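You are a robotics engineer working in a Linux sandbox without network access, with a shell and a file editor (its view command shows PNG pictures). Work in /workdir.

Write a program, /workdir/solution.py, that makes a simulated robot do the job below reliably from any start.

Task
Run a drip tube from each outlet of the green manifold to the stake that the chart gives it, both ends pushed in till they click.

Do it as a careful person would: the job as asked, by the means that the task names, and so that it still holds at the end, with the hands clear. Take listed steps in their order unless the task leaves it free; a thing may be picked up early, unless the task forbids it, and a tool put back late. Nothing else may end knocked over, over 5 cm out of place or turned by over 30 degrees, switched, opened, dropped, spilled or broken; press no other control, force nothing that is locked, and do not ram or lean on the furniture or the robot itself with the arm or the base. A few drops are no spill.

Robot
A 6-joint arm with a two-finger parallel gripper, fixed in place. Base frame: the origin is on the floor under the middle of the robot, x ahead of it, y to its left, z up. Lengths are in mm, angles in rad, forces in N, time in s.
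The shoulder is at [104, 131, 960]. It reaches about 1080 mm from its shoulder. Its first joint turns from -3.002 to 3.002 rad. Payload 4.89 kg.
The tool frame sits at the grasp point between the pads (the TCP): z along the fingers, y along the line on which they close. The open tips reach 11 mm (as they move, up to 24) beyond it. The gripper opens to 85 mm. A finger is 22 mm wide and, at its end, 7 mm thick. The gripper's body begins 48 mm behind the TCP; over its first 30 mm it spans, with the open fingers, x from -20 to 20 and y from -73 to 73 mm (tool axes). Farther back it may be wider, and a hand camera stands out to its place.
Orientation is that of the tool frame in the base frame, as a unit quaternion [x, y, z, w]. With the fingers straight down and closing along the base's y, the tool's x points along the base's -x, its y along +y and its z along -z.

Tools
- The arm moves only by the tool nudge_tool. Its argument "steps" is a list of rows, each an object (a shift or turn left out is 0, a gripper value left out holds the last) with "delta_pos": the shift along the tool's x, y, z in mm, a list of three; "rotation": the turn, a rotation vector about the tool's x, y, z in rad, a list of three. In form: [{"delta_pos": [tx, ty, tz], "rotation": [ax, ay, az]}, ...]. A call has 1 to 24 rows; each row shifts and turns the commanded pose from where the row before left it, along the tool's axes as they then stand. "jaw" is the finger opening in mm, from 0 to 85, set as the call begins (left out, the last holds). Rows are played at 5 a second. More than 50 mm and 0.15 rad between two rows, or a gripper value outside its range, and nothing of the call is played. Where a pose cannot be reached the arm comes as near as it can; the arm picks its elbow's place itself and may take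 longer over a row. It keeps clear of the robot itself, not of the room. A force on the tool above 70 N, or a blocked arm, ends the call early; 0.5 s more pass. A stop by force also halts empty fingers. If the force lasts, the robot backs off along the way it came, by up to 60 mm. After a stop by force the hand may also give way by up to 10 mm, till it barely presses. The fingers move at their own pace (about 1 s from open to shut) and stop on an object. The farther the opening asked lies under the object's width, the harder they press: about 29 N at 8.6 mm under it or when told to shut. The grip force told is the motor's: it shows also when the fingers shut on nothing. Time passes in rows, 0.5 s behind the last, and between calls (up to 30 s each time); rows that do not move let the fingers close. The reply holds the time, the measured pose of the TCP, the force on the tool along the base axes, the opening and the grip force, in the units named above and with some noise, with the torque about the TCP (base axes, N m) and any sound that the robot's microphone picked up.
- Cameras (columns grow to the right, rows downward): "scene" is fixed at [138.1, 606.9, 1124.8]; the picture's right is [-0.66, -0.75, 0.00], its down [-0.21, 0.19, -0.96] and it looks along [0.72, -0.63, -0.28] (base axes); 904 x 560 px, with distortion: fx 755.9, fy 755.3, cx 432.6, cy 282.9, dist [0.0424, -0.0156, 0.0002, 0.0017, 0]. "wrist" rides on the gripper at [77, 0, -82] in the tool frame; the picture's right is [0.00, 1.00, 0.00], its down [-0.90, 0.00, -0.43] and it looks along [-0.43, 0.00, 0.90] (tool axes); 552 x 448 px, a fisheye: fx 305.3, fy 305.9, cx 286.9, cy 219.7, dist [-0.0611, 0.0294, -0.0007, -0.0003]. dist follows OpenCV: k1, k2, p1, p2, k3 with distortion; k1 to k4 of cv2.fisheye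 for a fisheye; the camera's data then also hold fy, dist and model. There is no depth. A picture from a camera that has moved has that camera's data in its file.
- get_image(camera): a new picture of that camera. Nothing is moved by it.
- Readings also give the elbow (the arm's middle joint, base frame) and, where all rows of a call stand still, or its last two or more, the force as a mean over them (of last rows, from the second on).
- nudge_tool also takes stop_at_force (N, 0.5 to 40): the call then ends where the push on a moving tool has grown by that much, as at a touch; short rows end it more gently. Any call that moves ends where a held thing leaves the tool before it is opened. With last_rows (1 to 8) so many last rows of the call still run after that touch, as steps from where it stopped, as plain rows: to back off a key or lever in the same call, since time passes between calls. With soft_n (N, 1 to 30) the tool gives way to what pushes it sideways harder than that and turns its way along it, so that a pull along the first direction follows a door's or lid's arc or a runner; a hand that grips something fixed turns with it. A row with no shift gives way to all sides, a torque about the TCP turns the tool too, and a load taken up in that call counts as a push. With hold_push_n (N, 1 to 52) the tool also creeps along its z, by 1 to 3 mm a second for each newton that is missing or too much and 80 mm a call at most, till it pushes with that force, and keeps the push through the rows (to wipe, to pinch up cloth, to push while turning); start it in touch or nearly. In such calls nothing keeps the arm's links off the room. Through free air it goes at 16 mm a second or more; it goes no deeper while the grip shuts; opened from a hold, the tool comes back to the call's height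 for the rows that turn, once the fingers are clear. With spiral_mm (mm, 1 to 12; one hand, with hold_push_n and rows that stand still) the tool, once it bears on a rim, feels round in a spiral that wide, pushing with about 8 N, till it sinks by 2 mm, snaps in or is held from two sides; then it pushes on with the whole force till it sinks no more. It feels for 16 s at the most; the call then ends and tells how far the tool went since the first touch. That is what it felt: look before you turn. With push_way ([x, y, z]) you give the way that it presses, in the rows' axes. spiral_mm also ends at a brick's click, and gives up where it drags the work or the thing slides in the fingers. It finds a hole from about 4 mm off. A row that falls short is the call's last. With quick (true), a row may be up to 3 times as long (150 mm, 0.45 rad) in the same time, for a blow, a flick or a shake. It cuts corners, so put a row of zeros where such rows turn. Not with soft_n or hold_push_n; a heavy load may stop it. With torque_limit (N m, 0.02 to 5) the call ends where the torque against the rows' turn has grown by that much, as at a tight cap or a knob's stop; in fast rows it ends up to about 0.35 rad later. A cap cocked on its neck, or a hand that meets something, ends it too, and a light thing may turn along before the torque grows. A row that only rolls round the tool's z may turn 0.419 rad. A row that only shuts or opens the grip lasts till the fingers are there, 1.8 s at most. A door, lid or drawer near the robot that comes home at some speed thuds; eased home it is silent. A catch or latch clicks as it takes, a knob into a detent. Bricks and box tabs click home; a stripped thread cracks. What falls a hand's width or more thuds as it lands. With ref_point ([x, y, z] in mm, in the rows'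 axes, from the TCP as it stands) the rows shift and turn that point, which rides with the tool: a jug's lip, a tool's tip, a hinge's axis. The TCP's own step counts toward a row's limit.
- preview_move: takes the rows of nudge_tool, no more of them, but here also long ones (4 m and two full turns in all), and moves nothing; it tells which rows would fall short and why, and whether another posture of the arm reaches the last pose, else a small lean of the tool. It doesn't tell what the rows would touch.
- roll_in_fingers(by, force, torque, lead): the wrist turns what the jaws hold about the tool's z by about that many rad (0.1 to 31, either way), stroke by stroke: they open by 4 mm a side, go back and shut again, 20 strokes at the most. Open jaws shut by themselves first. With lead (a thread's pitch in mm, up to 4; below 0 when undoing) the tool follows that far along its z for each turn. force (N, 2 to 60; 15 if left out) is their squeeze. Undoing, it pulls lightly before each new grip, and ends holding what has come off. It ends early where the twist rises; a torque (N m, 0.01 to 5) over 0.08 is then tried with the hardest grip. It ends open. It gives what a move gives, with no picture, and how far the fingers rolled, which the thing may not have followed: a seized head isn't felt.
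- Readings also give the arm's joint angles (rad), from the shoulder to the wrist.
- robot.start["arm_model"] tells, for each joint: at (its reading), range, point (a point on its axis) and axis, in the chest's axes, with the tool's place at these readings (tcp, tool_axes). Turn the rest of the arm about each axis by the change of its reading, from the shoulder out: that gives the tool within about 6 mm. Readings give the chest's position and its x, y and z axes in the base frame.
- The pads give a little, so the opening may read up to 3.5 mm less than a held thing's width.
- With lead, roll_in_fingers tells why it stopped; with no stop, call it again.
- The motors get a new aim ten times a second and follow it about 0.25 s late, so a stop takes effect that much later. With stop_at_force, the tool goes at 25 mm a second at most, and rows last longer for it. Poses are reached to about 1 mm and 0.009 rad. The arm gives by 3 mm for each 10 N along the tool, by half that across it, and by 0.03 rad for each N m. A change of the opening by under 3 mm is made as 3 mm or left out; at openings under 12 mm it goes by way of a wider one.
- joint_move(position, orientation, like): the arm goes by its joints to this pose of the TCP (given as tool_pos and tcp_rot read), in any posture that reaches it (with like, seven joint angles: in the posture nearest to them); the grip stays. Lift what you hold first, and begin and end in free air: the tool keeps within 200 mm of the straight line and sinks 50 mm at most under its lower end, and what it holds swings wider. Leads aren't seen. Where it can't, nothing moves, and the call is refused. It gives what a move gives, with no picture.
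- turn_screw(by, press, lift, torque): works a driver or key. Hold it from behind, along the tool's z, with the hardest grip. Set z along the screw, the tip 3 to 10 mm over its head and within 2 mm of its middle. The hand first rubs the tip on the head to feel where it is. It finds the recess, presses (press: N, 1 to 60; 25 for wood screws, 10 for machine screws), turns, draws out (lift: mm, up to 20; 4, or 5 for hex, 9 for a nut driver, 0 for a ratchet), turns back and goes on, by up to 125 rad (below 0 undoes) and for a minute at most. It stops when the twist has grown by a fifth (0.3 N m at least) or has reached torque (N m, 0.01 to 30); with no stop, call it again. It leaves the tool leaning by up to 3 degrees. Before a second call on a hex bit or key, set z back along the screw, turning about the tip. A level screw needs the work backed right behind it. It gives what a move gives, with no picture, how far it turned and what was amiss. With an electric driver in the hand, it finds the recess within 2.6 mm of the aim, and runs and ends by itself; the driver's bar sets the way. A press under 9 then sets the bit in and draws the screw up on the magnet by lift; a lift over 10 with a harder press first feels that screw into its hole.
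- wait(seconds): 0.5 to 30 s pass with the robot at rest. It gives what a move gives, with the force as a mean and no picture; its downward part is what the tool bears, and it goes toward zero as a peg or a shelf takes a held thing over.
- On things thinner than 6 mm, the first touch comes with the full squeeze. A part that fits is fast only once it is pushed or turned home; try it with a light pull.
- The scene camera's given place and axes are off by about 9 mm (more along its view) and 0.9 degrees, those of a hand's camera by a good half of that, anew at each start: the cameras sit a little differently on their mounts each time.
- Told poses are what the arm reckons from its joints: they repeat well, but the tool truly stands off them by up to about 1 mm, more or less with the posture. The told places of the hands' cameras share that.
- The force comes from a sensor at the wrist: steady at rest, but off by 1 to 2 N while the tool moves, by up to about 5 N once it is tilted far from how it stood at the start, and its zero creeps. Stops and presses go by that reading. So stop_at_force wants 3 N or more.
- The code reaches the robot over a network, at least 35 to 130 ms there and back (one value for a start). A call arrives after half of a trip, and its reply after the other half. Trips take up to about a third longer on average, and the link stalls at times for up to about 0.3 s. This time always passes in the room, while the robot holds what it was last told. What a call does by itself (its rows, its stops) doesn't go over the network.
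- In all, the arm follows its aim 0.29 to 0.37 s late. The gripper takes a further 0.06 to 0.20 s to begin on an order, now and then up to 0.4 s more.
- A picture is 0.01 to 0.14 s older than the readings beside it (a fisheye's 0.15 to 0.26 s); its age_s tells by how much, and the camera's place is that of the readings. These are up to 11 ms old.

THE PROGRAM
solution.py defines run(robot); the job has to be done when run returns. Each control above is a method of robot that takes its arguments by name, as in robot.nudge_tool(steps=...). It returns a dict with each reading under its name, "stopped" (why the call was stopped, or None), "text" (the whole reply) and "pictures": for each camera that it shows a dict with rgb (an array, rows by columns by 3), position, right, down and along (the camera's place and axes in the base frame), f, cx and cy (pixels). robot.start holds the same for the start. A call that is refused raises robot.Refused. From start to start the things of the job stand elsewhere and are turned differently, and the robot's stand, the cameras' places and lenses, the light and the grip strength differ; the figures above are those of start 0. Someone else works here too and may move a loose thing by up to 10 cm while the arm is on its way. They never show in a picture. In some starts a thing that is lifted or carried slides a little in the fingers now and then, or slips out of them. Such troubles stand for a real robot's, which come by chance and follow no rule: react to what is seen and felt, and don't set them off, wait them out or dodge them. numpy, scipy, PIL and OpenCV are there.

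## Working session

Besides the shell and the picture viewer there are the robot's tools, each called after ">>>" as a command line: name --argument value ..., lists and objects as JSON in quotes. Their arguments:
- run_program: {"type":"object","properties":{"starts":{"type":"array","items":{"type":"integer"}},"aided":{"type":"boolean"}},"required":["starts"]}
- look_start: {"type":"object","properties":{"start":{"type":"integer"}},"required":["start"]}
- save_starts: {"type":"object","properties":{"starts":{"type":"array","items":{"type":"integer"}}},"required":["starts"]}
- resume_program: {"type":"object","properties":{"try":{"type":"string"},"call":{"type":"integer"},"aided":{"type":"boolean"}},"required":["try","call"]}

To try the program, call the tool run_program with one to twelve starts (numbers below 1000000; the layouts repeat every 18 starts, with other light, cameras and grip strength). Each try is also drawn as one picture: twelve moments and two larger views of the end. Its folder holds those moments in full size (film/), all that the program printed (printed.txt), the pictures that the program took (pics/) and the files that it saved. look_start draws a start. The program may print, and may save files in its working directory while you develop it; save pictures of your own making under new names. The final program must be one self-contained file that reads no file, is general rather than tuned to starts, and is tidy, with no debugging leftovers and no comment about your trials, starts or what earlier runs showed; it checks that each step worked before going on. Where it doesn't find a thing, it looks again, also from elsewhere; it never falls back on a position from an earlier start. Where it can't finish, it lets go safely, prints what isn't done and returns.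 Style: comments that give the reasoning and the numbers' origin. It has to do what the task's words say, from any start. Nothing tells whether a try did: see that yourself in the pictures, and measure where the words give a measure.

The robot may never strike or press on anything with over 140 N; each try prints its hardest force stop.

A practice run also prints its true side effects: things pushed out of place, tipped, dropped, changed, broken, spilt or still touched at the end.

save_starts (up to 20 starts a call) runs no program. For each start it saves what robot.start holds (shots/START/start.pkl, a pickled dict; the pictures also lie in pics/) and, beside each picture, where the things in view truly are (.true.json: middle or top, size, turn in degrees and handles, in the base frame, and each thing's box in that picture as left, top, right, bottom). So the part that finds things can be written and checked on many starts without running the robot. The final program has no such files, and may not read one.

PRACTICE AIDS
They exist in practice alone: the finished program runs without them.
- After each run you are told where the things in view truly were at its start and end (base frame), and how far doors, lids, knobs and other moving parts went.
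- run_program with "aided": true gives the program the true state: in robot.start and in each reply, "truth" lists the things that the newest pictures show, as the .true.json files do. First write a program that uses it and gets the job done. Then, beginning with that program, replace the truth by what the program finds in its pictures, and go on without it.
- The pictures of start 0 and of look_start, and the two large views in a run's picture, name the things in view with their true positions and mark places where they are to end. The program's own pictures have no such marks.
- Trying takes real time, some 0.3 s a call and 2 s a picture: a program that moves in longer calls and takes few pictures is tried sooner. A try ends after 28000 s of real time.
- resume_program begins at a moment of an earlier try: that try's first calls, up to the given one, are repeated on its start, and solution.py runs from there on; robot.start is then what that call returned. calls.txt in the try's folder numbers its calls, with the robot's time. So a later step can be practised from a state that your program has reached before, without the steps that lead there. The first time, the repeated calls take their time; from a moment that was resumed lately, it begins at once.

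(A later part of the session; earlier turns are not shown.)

```bash
cd /workdir/dev; sed -n 1,420p src/70_job.py
```

```text
# ---------------------------------------------------------------------------- the job

def seat(tilt):
    """Where the middle of a held connector belongs, in the tool frame: the fingertips' rear
    corner 0.7 mm over the bench as it is picked up, their front corner 5 mm behind its face."""
    along, up = np.array([-np.cos(tilt), 0, np.sin(tilt)]), np.array([-np.sin(tilt), 0, -np.cos(tilt)])
    return (along * (along @ [-FINGER_HALF, 0, FINGER_END] + 5 - BODY_HALF)
            + up * (up @ [FINGER_HALF, 0, FINGER_END] + BODY_RADIUS - 0.7))


class Grasp:
    """A connector in the fingers: where it lay, the hand's tilt against it, and its points in the tool frame."""

    def __init__(self, connector, pose, view):
        self.origin = connector
        self.tilt = pose.tilt - connector.pitch
        self.axis = np.array([-np.cos(self.tilt), 0, np.sin(self.tilt)])
        self.middle = (connector.position - pose.position) @ pose.axes * [1, 0, 1]
        self.tip = self.middle + BARB_TIP * self.axis
        self.firm = self.tilt < 33 * DEG and norm(self.middle - seat(self.tilt)) < 3.5
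        self.collar = self.find_collar(pose, view)

    def find_collar(self, pose, view):
        """Where along the axis the black tube gives way to the grey collar, in the hand's picture.
        There the light grows by a tenth or more from sample to sample; None if a loop hides it."""
        along = COLLAR_END + np.arange(-10, 8, 0.25)
        strip = self.middle + grid(along, np.linspace(-1, 1, 9)) @ [self.axis, [0, 1, 0]] - [0, 0, TUBE_RADIUS]
        blue = view.sample(pose.point(strip))[..., 2].mean(1)
        rise = ndimage.gaussian_filter1d(blue, 2, order=1)
        return along[rise.argmax()] if rise.max() > 0.08 * blue[rise.argmax()] else None

    def slid(self, pose, view):
        """How far the connector has slid back in the fingers since its collar was first seen."""
        collar = self.find_collar(pose, view)
        self.collar = self.collar or collar
        return self.collar - collar if collar else 0.0

    def at_port(self, port, *offset, roll=0.0):
        """The pose that holds the connector in line with a port, its tip at an offset from it."""
        return Pose(port.point(*offset), port.heading, self.tilt, roll).carrying(self.tip)


class Push:
    """Feeds a held connector into a port, a step at a time. `aim` is the commanded offset of its
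    tip from the port; `depth` and `force` are as measured after the last step.

    The barb has two ridges. Pushed plainly, a tube's tight end takes up to 35 N and its easy end
    up to 15 N. Twisting slowly to and fro saves half of that or more."""

    def __init__(self, arm, bench, grasp, port):
        self.arm, self.grasp, self.port = arm, grasp, port
        self.idle, self.aim = arm.force, np.zeros(3)
        self.depth = self.force = 0.0
        twist = 20 if port in bench.stakes else 12
        self.rolls = [roll for roll in np.arange(-twist, twist + 1, 2) * DEG
                      if roll == 0 or (arm.spare_reach(grasp.at_port(port, 20, roll=roll)) > 3
                                       and bench.hand_room(grasp.at_port(port, 8, roll=roll)) > 3)]
        self.log = []  # DEV
        arm.heard = ""

    @property
    def clicked(self):
        return "snap" in self.arm.heard

    def pose(self, roll=0.0):
        return self.grasp.at_port(self.port, *self.aim, roll=roll)

    def step(self, by, twisting=False, **options):
        arm, axes = self.arm, frame(self.port.heading)
        self.aim[0] += by
        way = (self.rolls[0], 0, self.rolls[-1], 0) if twisting else (0,)
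        arm.move(*map(self.pose, way), turn_step=0.06, rest=3, **options)
        if arm.opening < 2 * BODY_RADIUS - 3:
            raise Trouble("the connector was pushed out of the fingers")
        self.depth = (arm.pose.point(self.grasp.tip) - self.port.position) @ axes[0]
        self.force, *across = axes @ (self.idle - arm.force)
        self.log.append((round(self.aim[0], 1), int(twisting), *(axes @ (arm.pose.point(self.grasp.tip) - self.port.position)).round(1), *(axes @ (self.idle - arm.force)).round(1)))  # DEV
        # The hand yields to the hole, which lines the barb up.
        self.aim[1:] -= np.clip(0.15 * np.array(across), -0.5, 0.5) * (self.force > 2 or self.depth > 3)

    def enter(self):
        """Feel the tip into the hole. The rim stops it under 1 mm deep and the first ridge about 3 mm
        deep. A miss is mostly one of height, as the connector can pitch between the pads."""
        for offset in ((0, 0), (0, 1.8), (0, -1.8), (1.5, 0), (-1.5, 0), (0, 3.5), (0, -3.5)):
            self.aim[:] = -2, *offset
            self.step(0, step=4)
            while self.force < 2.5 and self.depth < 4.5:
                self.step(0.8, step=0.25)
            if self.depth > 1.2:
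                return True
            self.step(-4)
        return False

    def press_home(self):
        """For the manifold, which is screwed down: push with up to 36 N until the barb clicks or sticks."""
        twists = 0
        while not self.clicked and twists < 24 and self.depth < BARB + 8:
            twisting = self.force > 18
            longest = 0.7 if twisting else 1.0 if self.force > 14 else 2.0
            self.step(np.clip(GIVE * (36 - self.force), -0.5, longest), twisting)
            twists += twisting

    def twist_home(self, slid):
        """For a stake, whose planter may slide from 5 N on: twist all the way, and raise the force only
        while the barb sticks. A ridge yields within 4 mm; if the force lasts longer, the planter is sliding."""
        stuck, limit = 0, FIRST_RIDGE + 3 + slid
        while not self.clicked and stuck < 20 and self.depth < min(limit, BARB + 2.5 + slid):
            self.step(np.clip(GIVE * (3.5 + 0.7 * stuck - self.force), -0.5, 0.7), True)
            stuck += 1
            if self.force < 1.5:
                stuck, limit = 0, max(limit, self.depth + 4.5)

    def eased(self):
        """End the push, and return the pose that takes the force off."""
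        if self.clicked:
            # The click comes up to a millimetre before the shoulder meets the face.
            self.step(max(0, self.depth + 2.5 - self.aim[0]))
        self.aim[0] -= GIVE * self.force
        self.force = 0.0
        return self.pose()


class Job:
    """Each round begins with a new look at the bench and plugs in one end. After a mishap
    the hand lays down what it holds, and the next round goes on from what it then sees."""

    def __init__(self, robot):
        self.arm = Arm(robot)
        self.eyes = Surveyor(robot, self.arm)
        self.bench = self.snapshot = None
        self.lines = []
        self.grasp = None       # what the hand holds,
        self.spot = None        # and where it lays that down if it has to
        self.bystanders = []    # the other tubes' connectors, when the current tube was taken
        self.attempts = []      # where the hand has reached since an end last went in

    def unfinished(self):
        """The lines still to do. Those that lack only a squeeze come last, since a planter that
        the fingers have shifted slides more easily than before."""
        return sorted((line for line in self.lines if not all(port.clicked for port in line)),
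                      key=lambda line: all(port.plugged for port in line))

    def work(self):
        lines = self.eyes.survey()
        bench = self.bench = self.eyes.bench
        # The right side first, so that the tight ends on the left stay uncovered, and the inner
        # stakes first, so that each further tube's free end lands outside the finished ones.
        self.lines = sorted(lines, key=lambda line: (bench.side(line[1]), abs(bench.local(line[1].position)[1])))
        self.do_rounds()

    def do_rounds(self):
        """After 8 rounds without a new click only the squeezes are still tried, and after 10 it gives up."""
        clicks = fruitless = 0
        while fruitless < 10:
            self.take_stock()
            lines = [line for line in self.unfinished() if fruitless < 8 or all(port.plugged for port in line)]
            if not lines:
                break
            if self.arm.reading["time"] > 3600: break  # DEV
            outlet, stake = lines[0]
            try:
                if outlet.plugged and stake.plugged:
                    for outlet, stake in lines:
                        self.squeeze(stake)
                        self.let_go()
                elif outlet.plugged or stake.plugged:
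                    self.finish_line(outlet, stake)
                else:
                    self.begin_line(outlet, stake)
            except Trouble as trouble:
                print(f"Setback on the line from {outlet.name}: {trouble}.")
            self.let_go()
            count = sum(port.clicked for line in self.lines for port in line)
            clicks, fruitless = max(clicks, count), 0 if count > clicks else fruitless + 1

    def take_stock(self):
        """Look over the bench, and check that the planters and the plugged ends are in place."""
        bench = self.bench
        self.snapshot = Snapshot(bench, self.eyes.sweep(-150))
        print("map", self.arm.heard, [(*bench.local(c.position).round().astype(int), round(wrap(c.heading - bench.heading) / DEG), round(c.match, 2)) for c in self.snapshot.loose])  # DEV
        doubtful = {port for port in bench.outlets + bench.stakes
                    if port.plugged and not (port.clicked and self.snapshot.has_tube(Connector.seated(port), 8))}
        for side in (1, -1):
            if doubtful.intersection(bench.planter(side)) or not self.snapshot.shows(bench.planter(side)):
                print("PLANTER", side)  # DEV
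                self.check_plugs(bench.planter(side), self.eyes.follow_planter(side))
        if doubtful.intersection(bench.outlets):
            self.check_plugs(bench.outlets, self.eyes.look_down(bench.middle, 250, bench.heading, 25 * DEG))

    def check_plugs(self, ports, view):
        for port in ports:
            if port.plugged and view.shows_open(port):
                print(f"The tube has come out of {port.name}.")
                port.plugged = port.clicked = False

    def begin_line(self, outlet, stake):
        """Plug a tube's tight end into the outlet, or first bring it into the open."""
        connector, far_end, rivals = self.choose_tube()
        side = self.bench.side(stake)
        if not self.is_handy(connector) and self.is_handy(far_end):
            landing = self.fetch(far_end, connector, outlet, 1)
            self.let_go()
            self.spot = landing
        elif rivals:
            self.spot = self.spot_beside(connector, rivals)
            self.draw_out(self.inspect(connector), side)
        else:
            self.fetch(connector, far_end, outlet, side)
            self.plug(outlet)

    def fetch(self, connector, far_end, outlet, side):
        """Bring a connector to an outlet, its tube laid out to one side. Returns where that ends."""
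        self.bystanders = [c for c in self.snapshot.loose if c not in (connector, far_end)]
        landing = self.landing_spot(outlet, side)
        fallback = self.open_spot(landing.point(-TUBE_LENGTH), landing.position, 0)
        self.spot = self.spot_beside(connector, 0)
        self.take(connector, outlet, side)
        self.lift_clear(far_end.position if far_end else connector.point(-TUBE_LENGTH))
        self.lay(outlet, landing)
        self.spot = fallback
        return landing

    def finish_line(self, outlet, stake):
        plugged, free = (outlet, stake) if outlet.plugged else (stake, outlet)
        side = np.sign((free.position - plugged.position) @ left(self.bench.heading))
        connector = self.far_end(plugged)
        self.spot = self.landing_spot(plugged, side)
        self.take(connector, free, side)
        if free is stake:
            self.sight_socket(stake, side)
        else:
            self.carry(self.grasp.at_port(outlet, -40, 0, 45), 20, 60)
        self.plug(free)

    # ---- choosing

    def lasts(self, connector):
        """How many more lines can be run before a loop covers a connector; below 0 if one does."""
        first = next((k for k, line in enumerate(self.lines) if self.bench.covers(line, connector.position)), LINES)
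        return first - sum(outlet.plugged and stake.plugged for outlet, stake in self.lines)

    def attempts_at(self, connector):
        return sum(norm(connector.position - place) < 15 for place in self.attempts)

    def just_laid_down(self, connector):
        return self.spot is not None and norm(connector.position - self.spot.position) < 40

    def is_tight(self, connector, far_end):
        """Whether this is the end for the manifold. The tubes are laid out with their tight ends to
        the left; one that the hand has turned round is known by where it laid the tight end down."""
        if self.just_laid_down(connector) or (far_end and self.just_laid_down(far_end)):
            return self.just_laid_down(connector)
        return (connector.position - far_end.position if far_end else connector.axis) @ left(self.bench.heading) > 0

    def choose_tube(self):
        """A connector for the manifold, its tube's far end, and how many other tubes can't wait either.

        A tube can wait until a loop covers its tight end. Of the tubes that can go first without
        another one waiting too long, the easiest is chosen. After some failures, either end will do."""
        if not self.snapshot.loose:
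            self.look_over_edge()
        loose = self.snapshot.loose
        if not loose:
            raise Trouble("no loose tube is in sight")
        partners = self.snapshot.pair(loose)
        loose = [c for c in loose if partners[c] or c.match > 0.85] or loose
        ends = [c for c in loose if self.is_tight(c, partners[c]) or len(self.attempts) > 3] or loose
        poses = {c: self.grasp_pose(c, 0) for c in ends}
        waits = {c: max(0, self.lasts(c)) if poses[c] else 0 for c in ends}
        due = next((wait for turn, wait in enumerate(sorted(waits.values())) if wait <= turn), LINES)

        def cost(c):
            # In the unit of crowding. What was laid down last lies on top, where others would hook it.
            depth, _, height = self.bench.local(c.position)
            if self.is_easy(c, poses[c]):
                effort = 2 * self.snapshot.crowding(c, poses[c]) + 7 * abs(poses[c].roll) / DEG
            else:
                effort = 150 if self.is_handy(partners[c]) else 150 + self.best_hold(c)[0]
            return (effort + 200 * self.attempts_at(c) + 100 * (partners[c] is None) + 500 * max(0, 0.88 - c.match)
                    + 4 * abs(height - BODY_RADIUS) + 700 * (waits[c] > due) + 25 * waits[c] - 0.1 * depth
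                    - 200 * self.just_laid_down(c))

        best = min(ends, key=cost)
        print("A", self.bench.local(best.position).round(), partners[best] and self.bench.local(partners[best].position).round(), round(cost(best)), poses[best] and self.snapshot.crowding(best, poses[best]), "wait", waits[best], sorted(waits.values()))  # DEV
        urgent = [c for c in ends if waits[c] == 0]
        return best, partners[best], len(urgent) - 1 if best in urgent and len(self.attempts) < 3 else 0

    def far_end(self, port):
        """The loose end of the tube in a port. It has one, and hardly one that lay still while it was laid."""
        for look_again in (False, True):
            if look_again:
                self.look_over_edge()
            seated, loose = Connector.seated(port), self.snapshot.loose
            doubts = [12 * any(norm(c.position - other.position) < 8 for other in self.bystanders) for c in loose]
            end = self.snapshot.pair([seated] + loose, [7] + doubts)[seated]
            print("B", end and (self.bench.local(end.position).round(), round(wrap(end.heading - self.bench.heading) / DEG)), np.sort(self.snapshot.trace(seated, loose) + doubts)[:3])  # DEV
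            if end:
                return end
        raise Trouble("the tube's loose end is not in sight")

    def look_over_edge(self):
        self.snapshot = Snapshot(self.bench, self.snapshot.views + self.eyes.sweep(self.bench.edge - 50))

    def lying(self, depth, aside, turn):
        return Connector(self.bench.place([depth, aside, BODY_RADIUS]), self.bench.heading + turn)

    def clutter(self, spot, spread):
        """How much is in the way within `spread` of a spot. A tube across it makes about 30."""
        area = grid(range(-30 - spread, 20 + spread, 3), range(-22 - spread // 2, 23 + spread // 2, 3), range(-4, 50, 4))
        return (self.snapshot.taken(spot.position + area @ frame(spot.heading)).any(-1).sum()
                + 8 * max(0, 85 + spread - self.bench.room(spot.position)))

    def landing_spot(self, port, side):
        """Where the far end of a tube in a port lies at ease, well inside the bench's edge."""
        aside = self.bench.local(port.position)[1] + side * 330
        spots = [self.lying(self.bench.edge + margin, aside, side * 90 * DEG) for margin in (120, 135, 105, 150, 90, 75)]
        return min(spots, key=lambda spot: self.clutter(spot, 30) // 8)

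    def open_spot(self, end, anchor, lasting):
        """A clear place near a tube's end that stays uncovered for so many lines. The tube should
        be pulled there, away from `anchor`, as a push might send its other end over the bench's edge."""
        way = np.sign((end - anchor) @ left(self.bench.heading))

        def cost(spot):
            pushed = norm(end - anchor) - norm(spot.position - anchor)
            return (self.clutter(spot, 6) + 0.1 * norm(spot.position - end) + 0.4 * max(0, pushed)
                    + 100 * (self.lasts(spot) < lasting)
                    + 300 * (self.arm.spare_reach(Pose(spot.position, spot.heading)) < 25))

        return min((self.lying(depth, aside, way * 90 * DEG) for depth in range(-110, self.bench.edge + 70, -20)
                    for aside in range(-440, 441, 40)), key=cost)

    def spot_beside(self, connector, lasting):
        return self.open_spot(connector.position, self.snapshot.course(connector)[-1].position, lasting)

    def tilt_for(self, position, heading, rolls=(0,)):
        """The least tilt that brings a connector in the fingers to a place."""
        for tilt in np.arange(4, 30) * DEG:
            if all(self.arm.spare_reach(Pose(position, heading, tilt, r).carrying(seat(tilt))) > 12 for r in rolls):
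                break
        return tilt

    def grasp_pose(self, connector, tilt):
        """The most upright pose, from this tilt on, that takes a connector and touches nothing else."""
        if not self.bench.supports(connector.position):
            return None
        pitch = connector.pitch
        for roll, more in sorted(itertools.product(range(-20, 21, 5), range(0, 31, 10)), key=lambda a: 3 * abs(a[0]) + a[1]):
            lean = np.clip(max(tilt, 4 * DEG) + pitch, -50 * DEG, 40 * DEG) + more * DEG
            pose = Pose(connector.position, connector.heading, lean, roll * DEG).carrying(seat(lean - pitch))
            if self.arm.can_approach(pose) and self.bench.hand_room(pose, JAW_OPEN - 4 * bool(roll)) > (2 if roll else 3):
                return pose
        return None

    def is_easy(self, connector, pose):
        """Whether a pose promises a grasp that is good for plugging. Much tilted, only the pads'
        corners bear, and a connector that the bench doesn't back squirts out under them."""
        return (pose is not None and abs(pose.roll) < 11 * DEG and self.attempts_at(connector) < 2
                and (connector.pitch > -12 * DEG or pose.tilt - connector.pitch < 20 * DEG)
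                and self.snapshot.crowding(connector, pose) < 36)

    def is_handy(self, connector):
        return bool(connector) and self.lasts(connector) >= 0 and self.is_easy(connector, self.grasp_pose(connector, 0))

    def best_hold(self, connector):
        """Where a connector or its tube can be gripped somehow: a cost, the hold and the pose."""
        best = 300, None, None
        for hold in [connector] + self.snapshot.course(connector):
            # What is propped up gives way under the hand, so the fingers reach 12 mm past it.
            hold = copy.copy(hold)
            hold.position = hold.position - np.clip(hold.position[2] - self.bench.top - BODY_RADIUS, -4, 12) * UP
            cost = 0.25 * abs(hold.behind) + 40 * abs(hold.pitch) + 120 * self.attempts_at(hold)
            pose = cost < best[0] and self.grasp_pose(hold, 0)
            # Rolled farther, one finger would pass over a tube.
            if pose and not (hold.behind and abs(pose.roll) > 6 * DEG):
                cost += 2 * self.snapshot.crowding(hold, pose)
                best = min(best, (cost, hold, pose), key=lambda choice: choice[0])
        return best

    # ---- handling

    def inspect(self, connector):
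        try:
            return self.eyes.inspect(connector)
        except Trouble:
            self.attempts.append(connector.position)
            raise

    def take(self, connector, port, side):
        """Pick a connector up by its body, the hand tilted enough to reach the port with it."""
        connector = self.inspect(connector)
        pose = self.grasp_pose(connector, self.tilt_for(port.point(-5), port.heading, (-12 * DEG, 12 * DEG)))
        if not self.is_easy(connector, pose):
            self.draw_out(connector, side)
            raise Trouble("the connector has to be moved into the open first")
        self.close_on(connector, pose, side)
        if not self.grasp.firm or self.arm.spare_reach(self.grasp.at_port(port, BARB + 5)) < 5:
            raise Trouble("the connector sits badly in the fingers")

    def draw_out(self, connector, side):
        """Get any hold on a connector or its tube, so that letting go moves it to `spot`."""
        cost, hold, pose = self.best_hold(connector)
        if hold is None:
            return self.rake(connector)
        print("draw", round(cost), round(hold.behind), self.bench.local(hold.position).round())  # DEV
        self.close_on(hold, pose, side)

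    def rake(self, connector):
        """Draw a tube away from a wall with the shut fingers, which lean in and get behind it as
        far as there is room. Their lower edge is 7.5 mm beside the tool's axis."""
        arm, bench, holds = self.arm, self.bench, [connector] + self.snapshot.course(connector)
        for behind, hold, roll in itertools.product((10, 7, 4, 1), sorted(holds, key=self.attempts_at), (25, 32, 40)):
            side = np.sign(left(hold.heading) @ ahead(bench.heading))
            inward = side * left(hold.heading)
            pose = Pose(hold.position + behind * inward, hold.heading, 0, side * roll * DEG).at_height(bench.top + 1)
            pose = pose.carrying([0, -side * 7.5, FINGER_END])
            if arm.can_approach(pose) and min(bench.hand_room(pose.shifted(up * UP), 0) for up in (0, 15)) > 2:
                print("rake", behind, bench.local(hold.position).round(), roll)  # DEV
                self.attempts.append(hold.position)
```

```bash
cd /workdir/dev; sed -n 420,650p src/70_job.py
```

```text
                self.attempts.append(hold.position)
                self.come_down(pose.shifted(15 * UP), 0)
                arm.move(pose, step=1, stop_at_force=4)
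                self.eyes.look()  # DEV
                arm.move(arm.aim.shifted(0.5 * UP - 60 * inward), step=4, stop_at_force=7)
                print("raked", bench.local(arm.pose.point([0, -side * 7.5, FINGER_END])), arm.reading["stopped"])  # DEV
                self.eyes.look()  # DEV
                arm.move(arm.aim.carrying([0, 0, 25]), step=12)
                return
        raise Trouble("there is no room for the hand at the tube")

    def come_down(self, pose, jaw):
        """Bring the hand to a pose from above, the last of the way along its fingers."""
        arm, above = self.arm, pose.carrying([0, 0, 80])
        high = arm.within_reach(above.at_height(max(above.position[2], self.bench.top + TRAVEL_HEIGHT)))
        if not (arm.move(high, jaw=jaw)
                and arm.move(above, pose.carrying([0, 0, 45]), step=20) and arm.move(pose, step=5, stop_at_force=6)):
            raise Trouble("the hand was stopped on its way down")

    def close_on(self, hold, pose, side):
        """Grip a connector or a stretch of tube, and lift it."""
        arm, top, width = self.arm, self.bench.top, 2 * hold.radius
        self.attempts.append(hold.position)
        middle = (hold.position - pose.position) @ pose.axes
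        pose = Pose(hold.position, arm.heading_toward(pose, side), pose.tilt, pose.roll).carrying(middle)
        # A leaning hand gets deeper the less it is open.
        self.come_down(pose.carrying([0, 0, 9 + 12 * abs(pose.roll)]), max(width + 5, 13) if pose.roll else JAW_OPEN)
        # The bench's height is felt: the fingertips touch it and come up again by 1 mm.
        arm.move(pose.carrying([0, 0, -3]), step=1, stop_at_force=4)
        touched = bool(arm.reading["stopped"])  # DEV
        arm.move(arm.aim.carrying([0, 0, 1]))
        arm.grip(0)
        grasp = Grasp(hold, arm.pose, self.eyes.look())
        print("take", touched, arm.opening, grasp.middle - seat(grasp.tilt), "tilt", round(grasp.tilt / DEG), "roll", round(pose.roll / DEG), "collar", grasp.collar)  # DEV
        if not -3 < arm.opening - width < 1.2:
            raise Trouble("the fingers did not get hold of one thing alone")
        self.grasp = grasp
        # Among loops, the hand leaves all the way as it came.
        lifted = arm.within_reach(arm.aim.carrying([0, 0, 115 if self.lasts(hold) < 0 else 30]))
        if not arm.move(lifted, lifted.at_height(max(lifted.position[2], top + 55)), stop_at_force=5):
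            self.spot = None
            raise Trouble("the tube is caught")

    def check_hold(self):
        if self.arm.opening < 2 * BODY_RADIUS - 3:
            raise Trouble("the connector slipped out of the fingers")

    def carry(self, goal, rows, arch=0.0):
        arrived = self.arm.glide(goal, rows, arch)
        self.check_hold()
        if not arrived:
            raise Trouble("the hand was stopped on its way")

    def lift_clear(self, far_end):
        """Peel the tube out of the heap until it hangs over its far end, above the loops. The barb points
        steeply up, as the tube is stiff. If it is caught, the pull ends before it drags a planter far."""
        depth, aside, _ = self.bench.local(far_end)
        place = [np.clip(depth, self.bench.edge + 140, -130), np.clip(aside, -250, 250), HANGING + 100]
        high = self.arm.within_reach(Pose(self.bench.place(place), self.bench.heading, 60 * DEG))
        free = self.arm.move(high, step=10, stop_at_force=6)
        print("lift", free, self.arm.opening, self.arm.force, self.arm.reading["stopped"])  # DEV
        self.eyes.robot.get_image(camera="scene")  # DEV
        self.check_hold()
        if not free:
            self.spot = None
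            raise Trouble("the tube is caught")

    def lay(self, outlet, landing):
        """Set the far end down at the landing spot and lay the tube from there to the outlet.
        That end hangs 35 mm behind the hand, and is dragged inward by 50 mm on the way."""
        bench = self.bench
        # Far to the robot's side the hand turns outward, which lengthens its reach.
        for beyond, turn in itertools.product(range(50, -100, -20), np.linspace(0, 0.5, 4)):
            heading = bench.heading + turn * wrap(landing.heading - bench.heading)
            over = Pose(landing.point(beyond) + 35 * ahead(heading), heading, 60 * DEG).at_height(bench.top + HANGING + 100)
            if self.arm.spare_reach(over) > 10:
                break
        print("landing", bench.local(landing.position), beyond, turn)  # DEV
        self.carry(over, 24)
        self.carry(over.at_height(bench.top + HANGING + 5), 10)
        self.eyes.robot.get_image(camera="scene")  # DEV
        self.carry(self.grasp.at_port(outlet, -40, 0, 45).shifted(-45 * ahead(landing.heading)), 24, 20)

    def sight_socket(self, stake, side):
        """Measure a planter anew, as every push shifts it. The camera looks under the raised fingers."""
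        planter = self.bench.planter(self.bench.side(stake))
        self.carry(Pose(stake.point(-25, -side * 35, 75), stake.heading, 33 * DEG).carrying(self.grasp.tip), 20, 30)
        view = self.eyes.look(self.arm.aim)
        pixels = {s: find_hole(view, s.position, s.heading, 18) for s in planter if not s.plugged}
        if pixels[stake] is None:
            self.let_go()
            self.eyes.follow_planter(self.bench.side(stake))
            raise Trouble("the planter has moved")
        move_planter(planter, {s: view.on_plane(pixel, s.position) for s, pixel in pixels.items() if pixel is not None})
        stake.position = view.on_plane(pixels[stake], stake.position)

    def plug(self, port):
        """Push the held connector in until it clicks; into a stake, at least until it holds."""
        arm, grasp, is_stake = self.arm, self.grasp, port in self.bench.stakes
        view = self.eyes.look(grasp.at_port(port, -17, 0, 30), grasp.at_port(port, -15), step=15)
        self.check_hold()
        pixel = find_hole(view, port.position, port.heading, 4)  # DEV
        print("before", port.name, grasp.slid(arm.pose, view), None if pixel is None else frame(port.heading) @ (view.on_plane(pixel, port.position) - port.position))  # DEV
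        if abs(grasp.slid(arm.pose, view)) > 2:
            arm.move(grasp.at_port(port, -17, 0, 80), step=15)
            raise Trouble("the connector has slid in the fingers")
        push, slid = Push(arm, self.bench, grasp, port), 0.0
        for _ in range(3 if push.enter() else 0):
            if is_stake:
                push.twist_home(slid)
            else:
                push.press_home()
            view = self.eyes.look(push.eased())
            slid = grasp.slid(arm.pose, view)
            print("  log", push.log, "#", round(push.rolls[0] / DEG), round(push.rolls[-1] / DEG)); push.log = []  # DEV
            print("pushed", port.name, arm.heard, round(push.depth, 1), "slid", slid, push.aim, frame(port.heading) @ (push.idle - arm.force))  # DEV
            holds = push.depth - max(0, slid - 0.5) > FIRST_RIDGE + 0.5
            if push.clicked or (holds and is_stake):
                port.plugged, port.clicked = True, push.clicked
                self.grasp, self.spot, self.attempts = None, None, []
                return
            # In a hard push the fingers creep forward on the connector until they meet the port's face.
            if holds and slid > 1.5:
                push.aim[0] -= slid
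                arm.grip(JAW_OPEN - 3)
                arm.move(push.pose())
                arm.grip(0)
                push.step(0)
        print("  failed", push.log)  # DEV
        arm.move(*(grasp.at_port(port, depth, *push.aim[1:], roll=roll * DEG)
                   for depth, roll in ((6, 10), (2, -10), (-2, 0), (-17, 0)) if depth < push.depth))
        arm.move(grasp.at_port(port, -17, 0, 80), step=15, stop_at_force=6)
        raise Trouble("the connector did not go in")

    def astride(self, rear, heading):
        """The pose with one finger at a half-seated connector's rear face, 3 mm beside its collar,
        and the other behind the stake's head. The hand leans as little as its reach allows.
        Leaning lifts the far finger, so the hand goes deeper, to keep 6 mm of that pad on the head."""
        side = -np.sign(self.bench.local(rear)[1])
        for lean in np.arange(8, 27) * DEG:
            deeper = max(4, 6 + SPAN * np.sin(lean) - STAKE_HALF * np.cos(lean))
            corner = [FINGER_HALF + COLLAR_RADIUS + 3, side * SPAN / 2, SPAN_FINGER_END - deeper]
            pose = Pose(rear, heading + side * np.pi / 2, 0, -side * lean).carrying(corner)
            if self.arm.can_approach(pose):
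                break
        return pose

    def squeeze(self, stake):
        """Press a stiff connector home between the fingers, so that the planter bears no push."""
        self.eyes.follow_planter(self.bench.side(stake))
        arm, heading = self.arm, stake.heading
        connector = Connector(stake.point(FIRST_RIDGE + 2 - BARB_TIP), heading)
        above = self.astride(connector.point(-BODY_HALF), heading).carrying([0, 0, 60])
        arm.move(above.at(arm.aim.position))
        view = self.eyes.look_at_bench(above, SPAN + 7)
        for _ in range(2):
            connector = fit_connector([view], connector, True, 3)
        rear = connector.point(-BODY_HALF)
        print("squeeze", stake.name, frame(heading) @ (rear - stake.position), round((connector.heading - heading) / DEG, 1), round(connector.match, 2), "lean", round(arm.aim.roll / DEG))  # DEV
        if connector.match < 0.7 or norm(rear - stake.point(-25)) > 12 or abs(wrap(connector.heading - heading)) > 20 * DEG:
            raise Trouble("the connector was not found in its stake")
        beside = self.astride(rear, heading)
        if not arm.move(beside.carrying([0, 0, 25]), beside, step=4, rest=3, stop_at_force=4):
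            raise Trouble("the hand met something on its way down")
        # The rear face stands out by only 2 mm, so the finger feels its way up to the collar.
        idle, across = arm.force, beside.axes[:, 0]
        for shift in np.arange(2.5, 7, 0.7):
            pose = beside.shifted(shift * across)
            arm.move(pose, rest=3)
            if (idle - arm.force) @ across > 2:
                break
        print("  felt", shift, frame(heading) @ (idle - arm.force))  # DEV
        self.eyes.look()  # DEV
        # Any grip is at its hardest 16 mm under the width. A weak one needs twisting as well,
        # about the line from the rear face to where the far pad bears on the head.
        arm.heard = ""
        arm.grip(SPAN - 4)
        arm.move(rest=8, jaw=SPAN - 16)
        line = SPAN * ahead(heading) + STAKE_HALF * (UP - across / 2)
        for _ in range(8):
            print("  squeezed", arm.opening, arm.reading["grip_force"], arm.heard, frame(heading) @ (idle - arm.force))  # DEV
            self.eyes.look()  # DEV
            if "snap" in arm.heard or arm.opening < SPAN - 10 or arm.reading["stopped"]:
                break
            way = [pose.turned(rear, angle * DEG * line / norm(line)) for angle in (9, 18, 9, 0, -9, -18, -9, 0)]
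            arm.move(*(twisted for twisted in way if arm.spare_reach(twisted) > 3), turn_step=0.06, rest=3)
        arm.move(beside, step=1, rest=2, jaw=SPAN + 3)
        stake.clicked = "snap" in arm.heard
        if not stake.clicked:
            raise Trouble("the connector did not click")

    def let_go(self):
        """Lay down whatever is held, open the fingers and take the hand up."""
        arm, grasp = self.arm, self.grasp
        if grasp and arm.opening > 2:
            # If the tube won't come along, it goes back to where it was.
            wanted = self.spot and Connector(self.spot.point(-grasp.origin.behind), self.spot.heading)
            for spot in filter(None, (wanted, grasp.origin)):
                tilt = np.clip(grasp.tilt, self.tilt_for(spot.position, spot.heading), 30 * DEG)
                pose = self.grasp_pose(spot, tilt) or Pose(spot.position, spot.heading, tilt)
                pose = pose.at(spot.position).carrying(grasp.middle)
                height = np.clip(arm.aim.position[2] - pose.position[2], 35, 115)
                print("put down", self.bench.local(spot.position))  # DEV
                if arm.move(pose.carrying([0, 0, height]), step=10, stop_at_force=5):
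                    arm.move(pose.carrying([0, 0, 2]), step=4, stop_at_force=5)
                    if spot is wanted:
                        self.attempts = [place for place in self.attempts if norm(place - self.spot.position) > 40]
                    break
        self.grasp = None
        if arm.opening < JAW_OPEN - 2:
            arm.grip(JAW_OPEN)
        if self.bench:
            below = self.bench.top + TRAVEL_HEIGHT - arm.aim.position[2]
            if below > 20:
                arm.move(arm.aim.carrying([0, 0, max(30, below - 60)]), step=15)
        self.eyes.rise()


def run(robot):
    job = Job(robot)
    robot_job.append(job)  # DEV
    try:
        job.work()
    except (Trouble, robot.Refused) as trouble:
        print(f"Stopped: {trouble}.")
        job.let_go()
    missing = [port.name for line in job.lines for port in line if not port.clicked]
    if missing or not job.lines:
        print("Not done: no tube has clicked into " + (", ".join(missing) or "any port") + ".")
    else:
        print("All lines are run, and every end has clicked.")
```

```bash
cd /workdir/dev; cat src/50_bench.py src/60_eyes.py
```

```text
# ---------------------------------------------------------------------------- the bench

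class Bench:
    """The bench and what stands on it. Its own coordinates run toward the manifold, to the
    left and up, from the point under the middle of the outlets."""

    def __init__(self, outlets):
        self.outlets, self.stakes = outlets, []
        self.middle = np.mean([outlet.position for outlet in outlets], 0)
        self.heading = outlets[0].heading
        self.top = self.middle[2] - OUTLET_HEIGHT
        self.edge = None

    def place(self, local):
        return [*self.middle[:2], self.top] + np.asarray(local, float) @ frame(self.heading)

    def local(self, points):
        return (points - self.place([0, 0, 0])) @ frame(self.heading).T

    def side(self, port):
        return 1 if self.local(port.position)[1] > 0 else -1

    def points_back(self, heading):
        """Whether the hand would have to turn nearly right round to face that way."""
        return abs(wrap(heading - self.heading)) > 125 * DEG

    def supports(self, position):
        return self.local(position)[0] > self.edge

    def planter(self, side):
        return [stake for stake in self.stakes if self.side(stake) == side]

    def find_edge(self, views):
        """The front edge: the line along the manifold across which the colour changes throughout."""
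        depths = np.arange(-450, -180)
        changes = 0
        for view in views:
            points = self.place(grid(depths, self.local(view.position)[1] + np.arange(-150, 150, 5), 0))
            colours, seen = view.sample(points), view.sees(points)
            changes += np.percentile(norm(colours[4:] - colours[:-4]) * seen[4:] * seen[:-4], 30, axis=1)
        self.edge = depths[2 + changes.argmax()]

    def room(self, points):
        """Distance of points from the manifold, planters, stakes, plants and seated connectors.
        Each is a box, given from a port as (inward, left, up) and measured in pictures."""
        manifold = Port(self.middle, self.heading)
        boxes = [(manifold, (0, -115, -60), (60, 115, 14)), (manifold, (9, -115, -60), (200, 115, 47)),
                 (manifold, (0, -132, -60), (40, 132, -34))]
        for stake in self.stakes:
            boxes += [(stake, (-1, -43, -120), (90, 43, -21)), (stake, (0, -14, -30), (26, 14, 14)),
                      (stake, (20, -36, -30), (80, 36, 14))]
        boxes += [(port, (-32, -7, -7), (0, 7, 7)) for port in self.outlets + self.stakes if port.plugged]
        distances = []
        for port, low, high in boxes:
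            local = frame(port.heading) @ (np.reshape(points, (-1, 3)) - port.position).T
            distances.append(np.maximum(np.c_[list(low)] - local, local - np.c_[list(high)]).max(0))
        return np.min(distances, 0).reshape(np.shape(points)[:-1])

    def hand_room(self, pose, jaw=JAW_OPEN):
        """The hand's least distance from those things. Only its fingertips may touch the bench."""
        heights = np.arange(0, HAND[-1, 0], 5)
        front, rear, span = (np.interp(heights, HAND[:, 0], column) for column in HAND.T[1:])
        span += np.interp(heights, HAND[3:5, 0], ((jaw - JAW_OPEN) / 2, 0))
        across, along = grid(np.linspace(0, 1, 7), np.linspace(-1, 1, 11)).reshape(-1, 2).T[..., None]
        hand = np.stack(np.broadcast_arrays(front + across * (rear - front), along * span, FINGER_END - heights), -1)
        upper = self.local(pose.point(hand[:, heights > 30]))
        return min(self.room(pose.point(hand)).min(), np.maximum(self.edge - upper[..., 0], upper[..., 2]).min())

    def covers(self, line, position):
        """Whether a place is within 40 mm of a finished line's loop: about half an ellipse
        between its ports, as long as the tube less its sag."""
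        a, b = (self.local(Connector.seated(port).point(COLLAR_END))[:2] for port in line)
        half = abs(a[1] - b[1]) / 2
        reach = np.sqrt(max(2 * ((TUBE_LENGTH - 28) / np.pi) ** 2 - half ** 2, 60 ** 2))
        depth, aside = self.local(position)[:2] - (a + b) / 2
        return (max(0, -depth) / (reach + 40)) ** 3 + (abs(aside) / (half + 40)) ** 3 < 1


class Snapshot:
    """The loose connectors and the tubes, as some views of the bench show them."""

    def __init__(self, bench, views):
        self.bench, self.views = bench, views
        seated = np.reshape([port.point(-BODY_HALF - 3) for port in bench.outlets + bench.stakes if port.plugged], (-1, 3))
        found = []
        for view in views:
            middle = int(bench.local(view.position)[1])
            points = bench.place(grid(range(-520, 70), range(middle - 280, middle + 280), BODY_RADIUS))
            for connector in spot_connectors([view] + [other for other in views if other is not view], points, self.possible):
                # What lines up with a seated connector is that one.
                sight = connector.position - view.position
                if all(norm(np.cross(seated - view.position, sight)) > 14 * norm(sight)):
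                    found.append(connector)
        self.loose = []
        for connector in sorted(found, key=lambda c: -c.match):
            # Markings and the floor match up to 0.72, but not at the height of the bench, where
            # connectors that touch each other match as badly.
            height, room = connector.position[2] - bench.top, bench.room(connector.position)
            if (connector.match > (0.55 if 2 < height < 20 and room > 5 else 0.75) and height < 130 and room > -3
                    and self.has_tube(connector) and all(norm(connector.position - c.position) > 9 for c in self.loose)):
                self.loose.append(connector.laid_on(bench.top) if 2 < height < 10.5 else connector)

    def possible(self, points):
        """Whether a connector can be there: on the bench, propped up, or hanging over the edge."""
        depth, _, height = self.bench.local(points).T
        hanging = (depth < self.bench.edge) & (depth > self.bench.edge - 120)
        return ((height > BODY_RADIUS - 1) | hanging) & (height < 130) & (self.bench.room(points) > 2)

    def darkness(self, points):
        """The views' dark layers at an array of points, masked where a view doesn't see them."""
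        return np.ma.masked_array([view.sample(points, view.dark) for view in self.views],
                                  [~view.sees(points) for view in self.views])

    def has_tube(self, connector, play=3):
        """Whether something dark lies across the line behind the collar; unseen counts as dark."""
        across = np.outer(range(-play, play + 1), left(connector.heading))
        behind = connector.point(COLLAR_END - play - np.arange(1, 9))[:, None] + across
        return self.darkness(behind).max(2).mean(0).filled(1).mean() > 0.4

    def shows(self, stakes):
        """Whether the stakes' tops show their colours where they should be."""
        tops = np.array([stake.point(STAKE_HALF, 0, STAKE_HALF) for stake in stakes])
        gaps = [norm(tint(colour) - stake.tint) for view in self.views
                for stake, colour, seen in zip(stakes, view.sample(tops), view.sees(tops)) if seen]
        print("shows", np.round(gaps, 2)) if np.mean(np.less(gaps, 0.35)) < 0.9 else 0  # DEV
        return sum(gap < 0.35 for gap in gaps) >= 0.6 * len(gaps)

    def taken(self, points, besides=None):
        """Whether a tube (dark in every view) or a connector is at each point."""
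        taken = self.darkness(points).min(0).filled(0) > 0.5
        for other in self.loose:
            if besides is None or norm(other.position - besides.position) > 6:
                taken |= other.distance(points) < 0
        return taken

    def crowding(self, connector, pose):
        """The area, in mm2, of other things in the fingers' way to a connector, or between them,
        where a tube would be caught. A tube right across makes about 120."""
        points = pose.point(grid(range(-13, 14, 2), range(-21, 22, 2), FINGER_END - np.arange(1, 110, 3)))
        across = np.array([left(connector.heading), np.cross(connector.axis, left(connector.heading))])
        own = (np.abs((points - connector.position) @ across.T) < (connector.radius + 2, 12)).all(-1)
        return 4 * (self.taken(points, connector) & ~own).any(-1).sum()

    def follow(self, connector, up_to):
        """Grow a beam of paths from a connector's collar, which pay for each step off the dark and
        for each bend. After each step, yields their length, points, last directions and costs."""
        stride = 8.0
        bends = grid((-40, -22, -10, 0, 10, 22, 40), (-11, 0, 11)).reshape(-1, 2) * DEG
        paths, costs = connector.point(COLLAR_END)[None, None], np.zeros(1)
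        angles = np.array([[connector.heading + np.pi, -connector.pitch]])
        for length in np.arange(stride, up_to, stride):
            angles = angles[:, None] + bends
            heading, pitch = np.moveaxis(angles, -1, 0)
            ways = np.stack([np.cos(pitch) * np.cos(heading), np.cos(pitch) * np.sin(heading), np.sin(pitch)], -1)
            points = paths[:, -1:] + stride * ways
            local = self.bench.local(points)
            landed = (local[..., 2] < TUBE_RADIUS) & (local[..., 0] > self.bench.edge)
            points[landed, 2], angles[landed, 1] = self.bench.top + TUBE_RADIUS, 0
            costs = costs[:, None] + 1 - self.darkness(points).mean(0).filled(0.6) + 1.2 * norm(bends) ** 2
            order = np.argsort(costs, None)[:6000]
            points, angles, ways, costs = (a.reshape(-1, *a.shape[2:])[order] for a in (points, angles, ways, costs))
            cells = np.round(np.c_[points, angles] / [3, 3, 5, 0.25, 0.3]) @ 1000.0 ** np.arange(5)
            kept = np.sort(np.unique(cells, return_index=True)[1])[:700]
            paths = np.concatenate([paths[order[kept] // len(bends)], points[kept, None]], 1)
            angles, costs = angles[kept], costs[kept]
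            yield length, paths, ways[kept], costs

    def course(self, connector):
        """Stretches along a connector's half of the tube, each faced so that it suits the hand."""
        *_, (length, paths, _, _) = self.follow(connector, TUBE_LENGTH / 2)
        distances = np.linspace(0, length, len(paths[0])) - COLLAR_END
        return [Stretch(far, near, -behind) if self.bench.points_back(heading_of(near - far)) else Stretch(near, far, behind)
                for near, far, behind in zip(paths[0], paths[0, 4:], distances[2:])]

    def trace(self, connector, candidates):
        """How badly each candidate fits as the far end of a connector's tube. Where tubes run
        side by side the beam splits, and the tube's length decides."""
        misfits = np.full(len(candidates), np.inf)
        for length, paths, ways, costs in self.follow(connector, 1.1 * TUBE_LENGTH):
            if length > 0.88 * TUBE_LENGTH:
                arrivals = [np.min(costs + (norm(paths[:, -1] - c.point(COLLAR_END)) / 7) ** 2 + 2 * norm(ways - c.axis) ** 2)
                            for c in candidates]
                misfits = np.minimum(misfits, np.add(arrivals, ((length - TUBE_LENGTH) / 18) ** 2))
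        return misfits

    def pair(self, connectors, doubts=0):
        """Each connector's far end, or None. True pairs have misfits under 5, and staying single
        counts as 20. `doubts` are added to the misfits of the first connector."""
        misfits = np.array([self.trace(connector, connectors) for connector in connectors])
        misfits = np.minimum(misfits, misfits.T)
        np.fill_diagonal(misfits, 20)
        misfits[0] += doubts
        misfits[:, 0] += doubts
        return {connectors[i]: connectors[j] if i != j else None for i, j in zip(*linear_sum_assignment(misfits))}


# ---------------------------------------------------------------------------- looking round

class Surveyor:
    """Takes the hand camera to where it can measure things, and keeps `bench` up to date."""

    def __init__(self, robot, arm):
        self.robot, self.arm = robot, arm
        self.mount = np.zeros(6)
        self.bench = self.clear = None

    def look(self, *way, **options):
        """Go along the way, let the arm settle (pictures are up to 0.26 s old) and take a picture."""
        if way:
            self.arm.move(*way, rest=6, **options)
        reply = self.robot.get_image(camera="wrist")
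        self.arm.heard += reply.get("heard", "")
        return View(reply["pictures"]["wrist"], self.mount)

    def viewpoint(self, target, distance, heading, tilt, roll=0.0, below=0.0):
        """The pose from which the hand camera has the target `below` rad under its axis, where
        the fingers don't hide it."""
        sight = np.array([-np.sin(CAMERA_LEAN - below), 0, np.cos(CAMERA_LEAN - below)])
        return self.arm.within_reach(Pose(target, heading, tilt, roll).carrying(CAMERA + distance * sight))

    def rise(self):
        if self.bench and self.arm.aim.position[2] < self.bench.top + TRAVEL_HEIGHT - 5:
            self.arm.move(self.arm.within_reach(self.arm.aim.at_height(self.bench.top + TRAVEL_HEIGHT)), step=30)

    def survey(self):
        """Measure all ports. Returns the lines as (outlet, stake) pairs."""
        pictures = self.measure_outlets(self.find_manifold())
        bench = self.bench
        for side, attempt in zip((1, -1, -1, 1, 1, -1), (0, 0, 1, 1, 2, 2)):
            if len(bench.stakes) < LINES:
                found, views = self.scan_planter(side, attempt)
                bench.stakes += [new for new in found if all(norm(new.position - s.position) > 20 for s in bench.stakes)]
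                pictures += [view.picture for view in views]
        if len(bench.stakes) < LINES:
            raise Trouble("not all stakes were found")
        bench.stakes = self.stakes_by_chart()
        self.mount = adjust(pictures, bench.outlets + bench.stakes, self.mount)
        for number, (outlet, stake) in enumerate(zip(bench.outlets, bench.stakes), 1):
            outlet.name, stake.name = f"outlet {number}", f"the stake of line {number}"
            row = sorted((s.position for s in bench.planter(bench.side(stake))), key=lambda p: bench.local(p)[1])
            stake.heading = heading_of(row[-1] - row[0]) - np.pi / 2
        return list(zip(bench.outlets, bench.stakes))

    def find_manifold(self):
        """The outlets, to a cm or two. The hand pans at its starting height until it sees them."""
        height, shoulder = self.arm.aim.position[2], self.arm.shoulder
        # The scene camera is aimed at the work from about a metre, so the pan begins there.
        scene = self.robot.start["pictures"]["scene"]
        likely = scene["position"] + 1000 * np.array(scene["along"]) - shoulder
        for radius, pan in itertools.product((520, 620, 420), (0, 15, -15, 35, -35, 60, -60)):
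            heading = heading_of(likely) + pan * DEG
            view = self.look(Pose(shoulder + radius * ahead(heading), heading, 22 * DEG).at_height(height))
            row = find_outlet_row(view)
            if row is not None:
                return row
        raise Trouble("the manifold was not found")

    def measure_outlets(self, row):
        """Measure the outlets and, by turning the hand about all axes, the camera's mount."""
        pictures, sightings = [], []
        for distance, turn, tilt, roll in ((300, 0, 25, 0), (240, 40, 15, 0), (230, 0, 20, -25), (210, 0, 38, 0),
                                           (230, 0, 20, 25), (240, -40, 15, 0), (200, 0, 12, 0)):
            heading = heading_of(row[0] - row[-1]) - np.pi / 2
            view = self.look(self.viewpoint(row.mean(0), distance, heading + turn * DEG, tilt * DEG, roll * DEG))
            pictures.append(view.picture)
            seen = find_outlet_row(view)
            if seen is not None:
                sightings.append([(view, pixel) for pixel in view.project(seen)])
                row = np.array([triangulate(s) for s in zip(*sightings)]) if len(sightings) > 1 else seen
        if len(sightings) < 2:
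            raise Trouble("the outlets could not be measured")
        outlets = [Port(place, heading) for place in row]
        for _ in range(2):
            self.mount = adjust(pictures, outlets, self.mount)
        heading = heading_of(outlets[0].position - outlets[-1].position) - np.pi / 2
        self.bench = Bench([Port(outlet.position, heading) for outlet in outlets])
        return pictures

    def scan_planter(self, side, attempt):
        """The free sockets on one side, and the views. Further attempts look from elsewhere."""
        bench = self.bench
        target = bench.place([(0, side * 265, 100), (-50, side * 330, 130), (20, side * 190, 140)][attempt])
        self.rise()
        views = [self.look(self.viewpoint(target, distance, bench.heading + turn * DEG, tilt * DEG), jaw=85)
                 for distance, turn, tilt in ((250, 0, 30), (200, 25, 25), (200, -25, 25), (210, 0, 10))]
        return [stake for stake in find_stakes(views, bench.middle, bench.heading) if bench.side(stake) == side], views

    def stakes_by_chart(self):
        """The stakes in the order of the chart's swatches. Neighbouring paints' tints are 0.35 apart."""
        bench = self.bench
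        for aside, distance in itertools.product((30, 110, -60), (380, 430)):
            target = bench.place([130, aside, 130])
            view = self.look(self.viewpoint(target, distance, bench.heading, 42 * DEG, below=6 * DEG))
            swatches = read_chart(view, bench.middle, bench.heading)
            if swatches is not None:
                gaps = norm(swatches[:, None] - [stake.tint for stake in bench.stakes])
                rows, chosen = linear_sum_assignment(gaps ** 2)
                print("chart", gaps[rows, chosen], [round(bench.local(bench.stakes[k].position)[1]) for k in chosen])  # DEV
                if gaps[rows, chosen].max() < 0.35:
                    return [bench.stakes[k] for k in chosen]
        raise Trouble("the chart could not be read")

    def follow_planter(self, side):
        """Find where a planter stands now, looking from elsewhere if need be. Returns a square view of it."""
        bench, planter = self.bench, self.bench.planter(side)
        self.rise()
        for distance, aside in ((250, 0), (300, 0), (330, 80), (330, -80), (250, 0)):
            middle = np.mean([stake.position for stake in planter], 0)
            view = self.look_down(middle + aside * left(bench.heading), distance, bench.heading, 25 * DEG)
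            places = find_heads(view, planter)
            if places:
                move_planter(planter, places)
                if norm(np.mean(list(places.values()), 0) - middle) < 25:
                    return view
        raise Trouble("a planter was not found again")

    def look_down(self, target, distance, heading, tilt):
        return self.look_at_bench(self.viewpoint(target, distance, heading, tilt, below=15 * DEG), JAW_OPEN)

    def look_at_bench(self, pose, jaw):
        view = self.look(pose, jaw=jaw)
        if self.clear is None:
            self.clear = beside_hand(view, self.arm.pose)
        wood = self.bench.place(grid(range(-290, -40, 10), range(-550, 550, 10), 0))
        return BenchView(view.picture, self.mount, wood, self.clear)

    def sweep(self, depth):
        """Five views along the bench, from three slants by turns so that every tube shows parallax."""
        bench = self.bench
        stations = [(340, 6), (170, -10), (0, 18), (-170, -10), (-340, 6)]
        if bench.local(self.arm.aim.position)[1] < 0:
            stations.reverse()
        self.rise()
        views = [self.look_down(bench.place([depth, aside, 0]), 350, bench.heading, tilt * DEG) for aside, tilt in stations]
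        if bench.edge is None:
            bench.find_edge(views)
        return views

    def inspect(self, connector):
        """Measure a connector from close by, in two views from either side of it."""
        top, heading = self.bench.top, connector.heading + np.pi * self.bench.points_back(connector.heading)
        distance = 255 + max(0, top - connector.position[2])
        views = [self.look_down(connector.position + side * left(heading), distance, heading, 0) for side in (60, -60)]
        fit = fit_connector(views, connector, False)
        print("inspect", self.bench.local(fit.position), round(fit.pitch / DEG, 1), round(fit.match, 2), fit.position - connector.position)  # DEV
        if fit.match < 0.5 or norm(fit.position - connector.position) > 20:
            raise Trouble("the connector is no longer where it was seen")
        if fit.position[2] < top + BODY_RADIUS + 2.2 and abs(fit.pitch) < 5 * DEG:
            fit = fit_connector(views, fit.laid_on(top), True)
        return fit


def move_planter(planter, places):
    """Shift a planter's stakes so that some come to their new places; with two, turn it as well."""
    old, new = (np.array(points)[:, :2] @ [1, 1j] for points in ([s.position for s in places], list(places.values())))
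    turn = np.angle(np.vdot(old - old.mean(), new - new.mean())) if len(places) > 1 else 0.0
    print("planter", np.round(new - old, 1), round(turn / DEG, 1))  # DEV
    for stake in planter:
        moved = new.mean() + (stake.position[:2] @ [1, 1j] - old.mean()) * np.exp(1j * turn)
        stake.position = np.array([moved.real, moved.imag, stake.position[2]])
        stake.heading += turn
```

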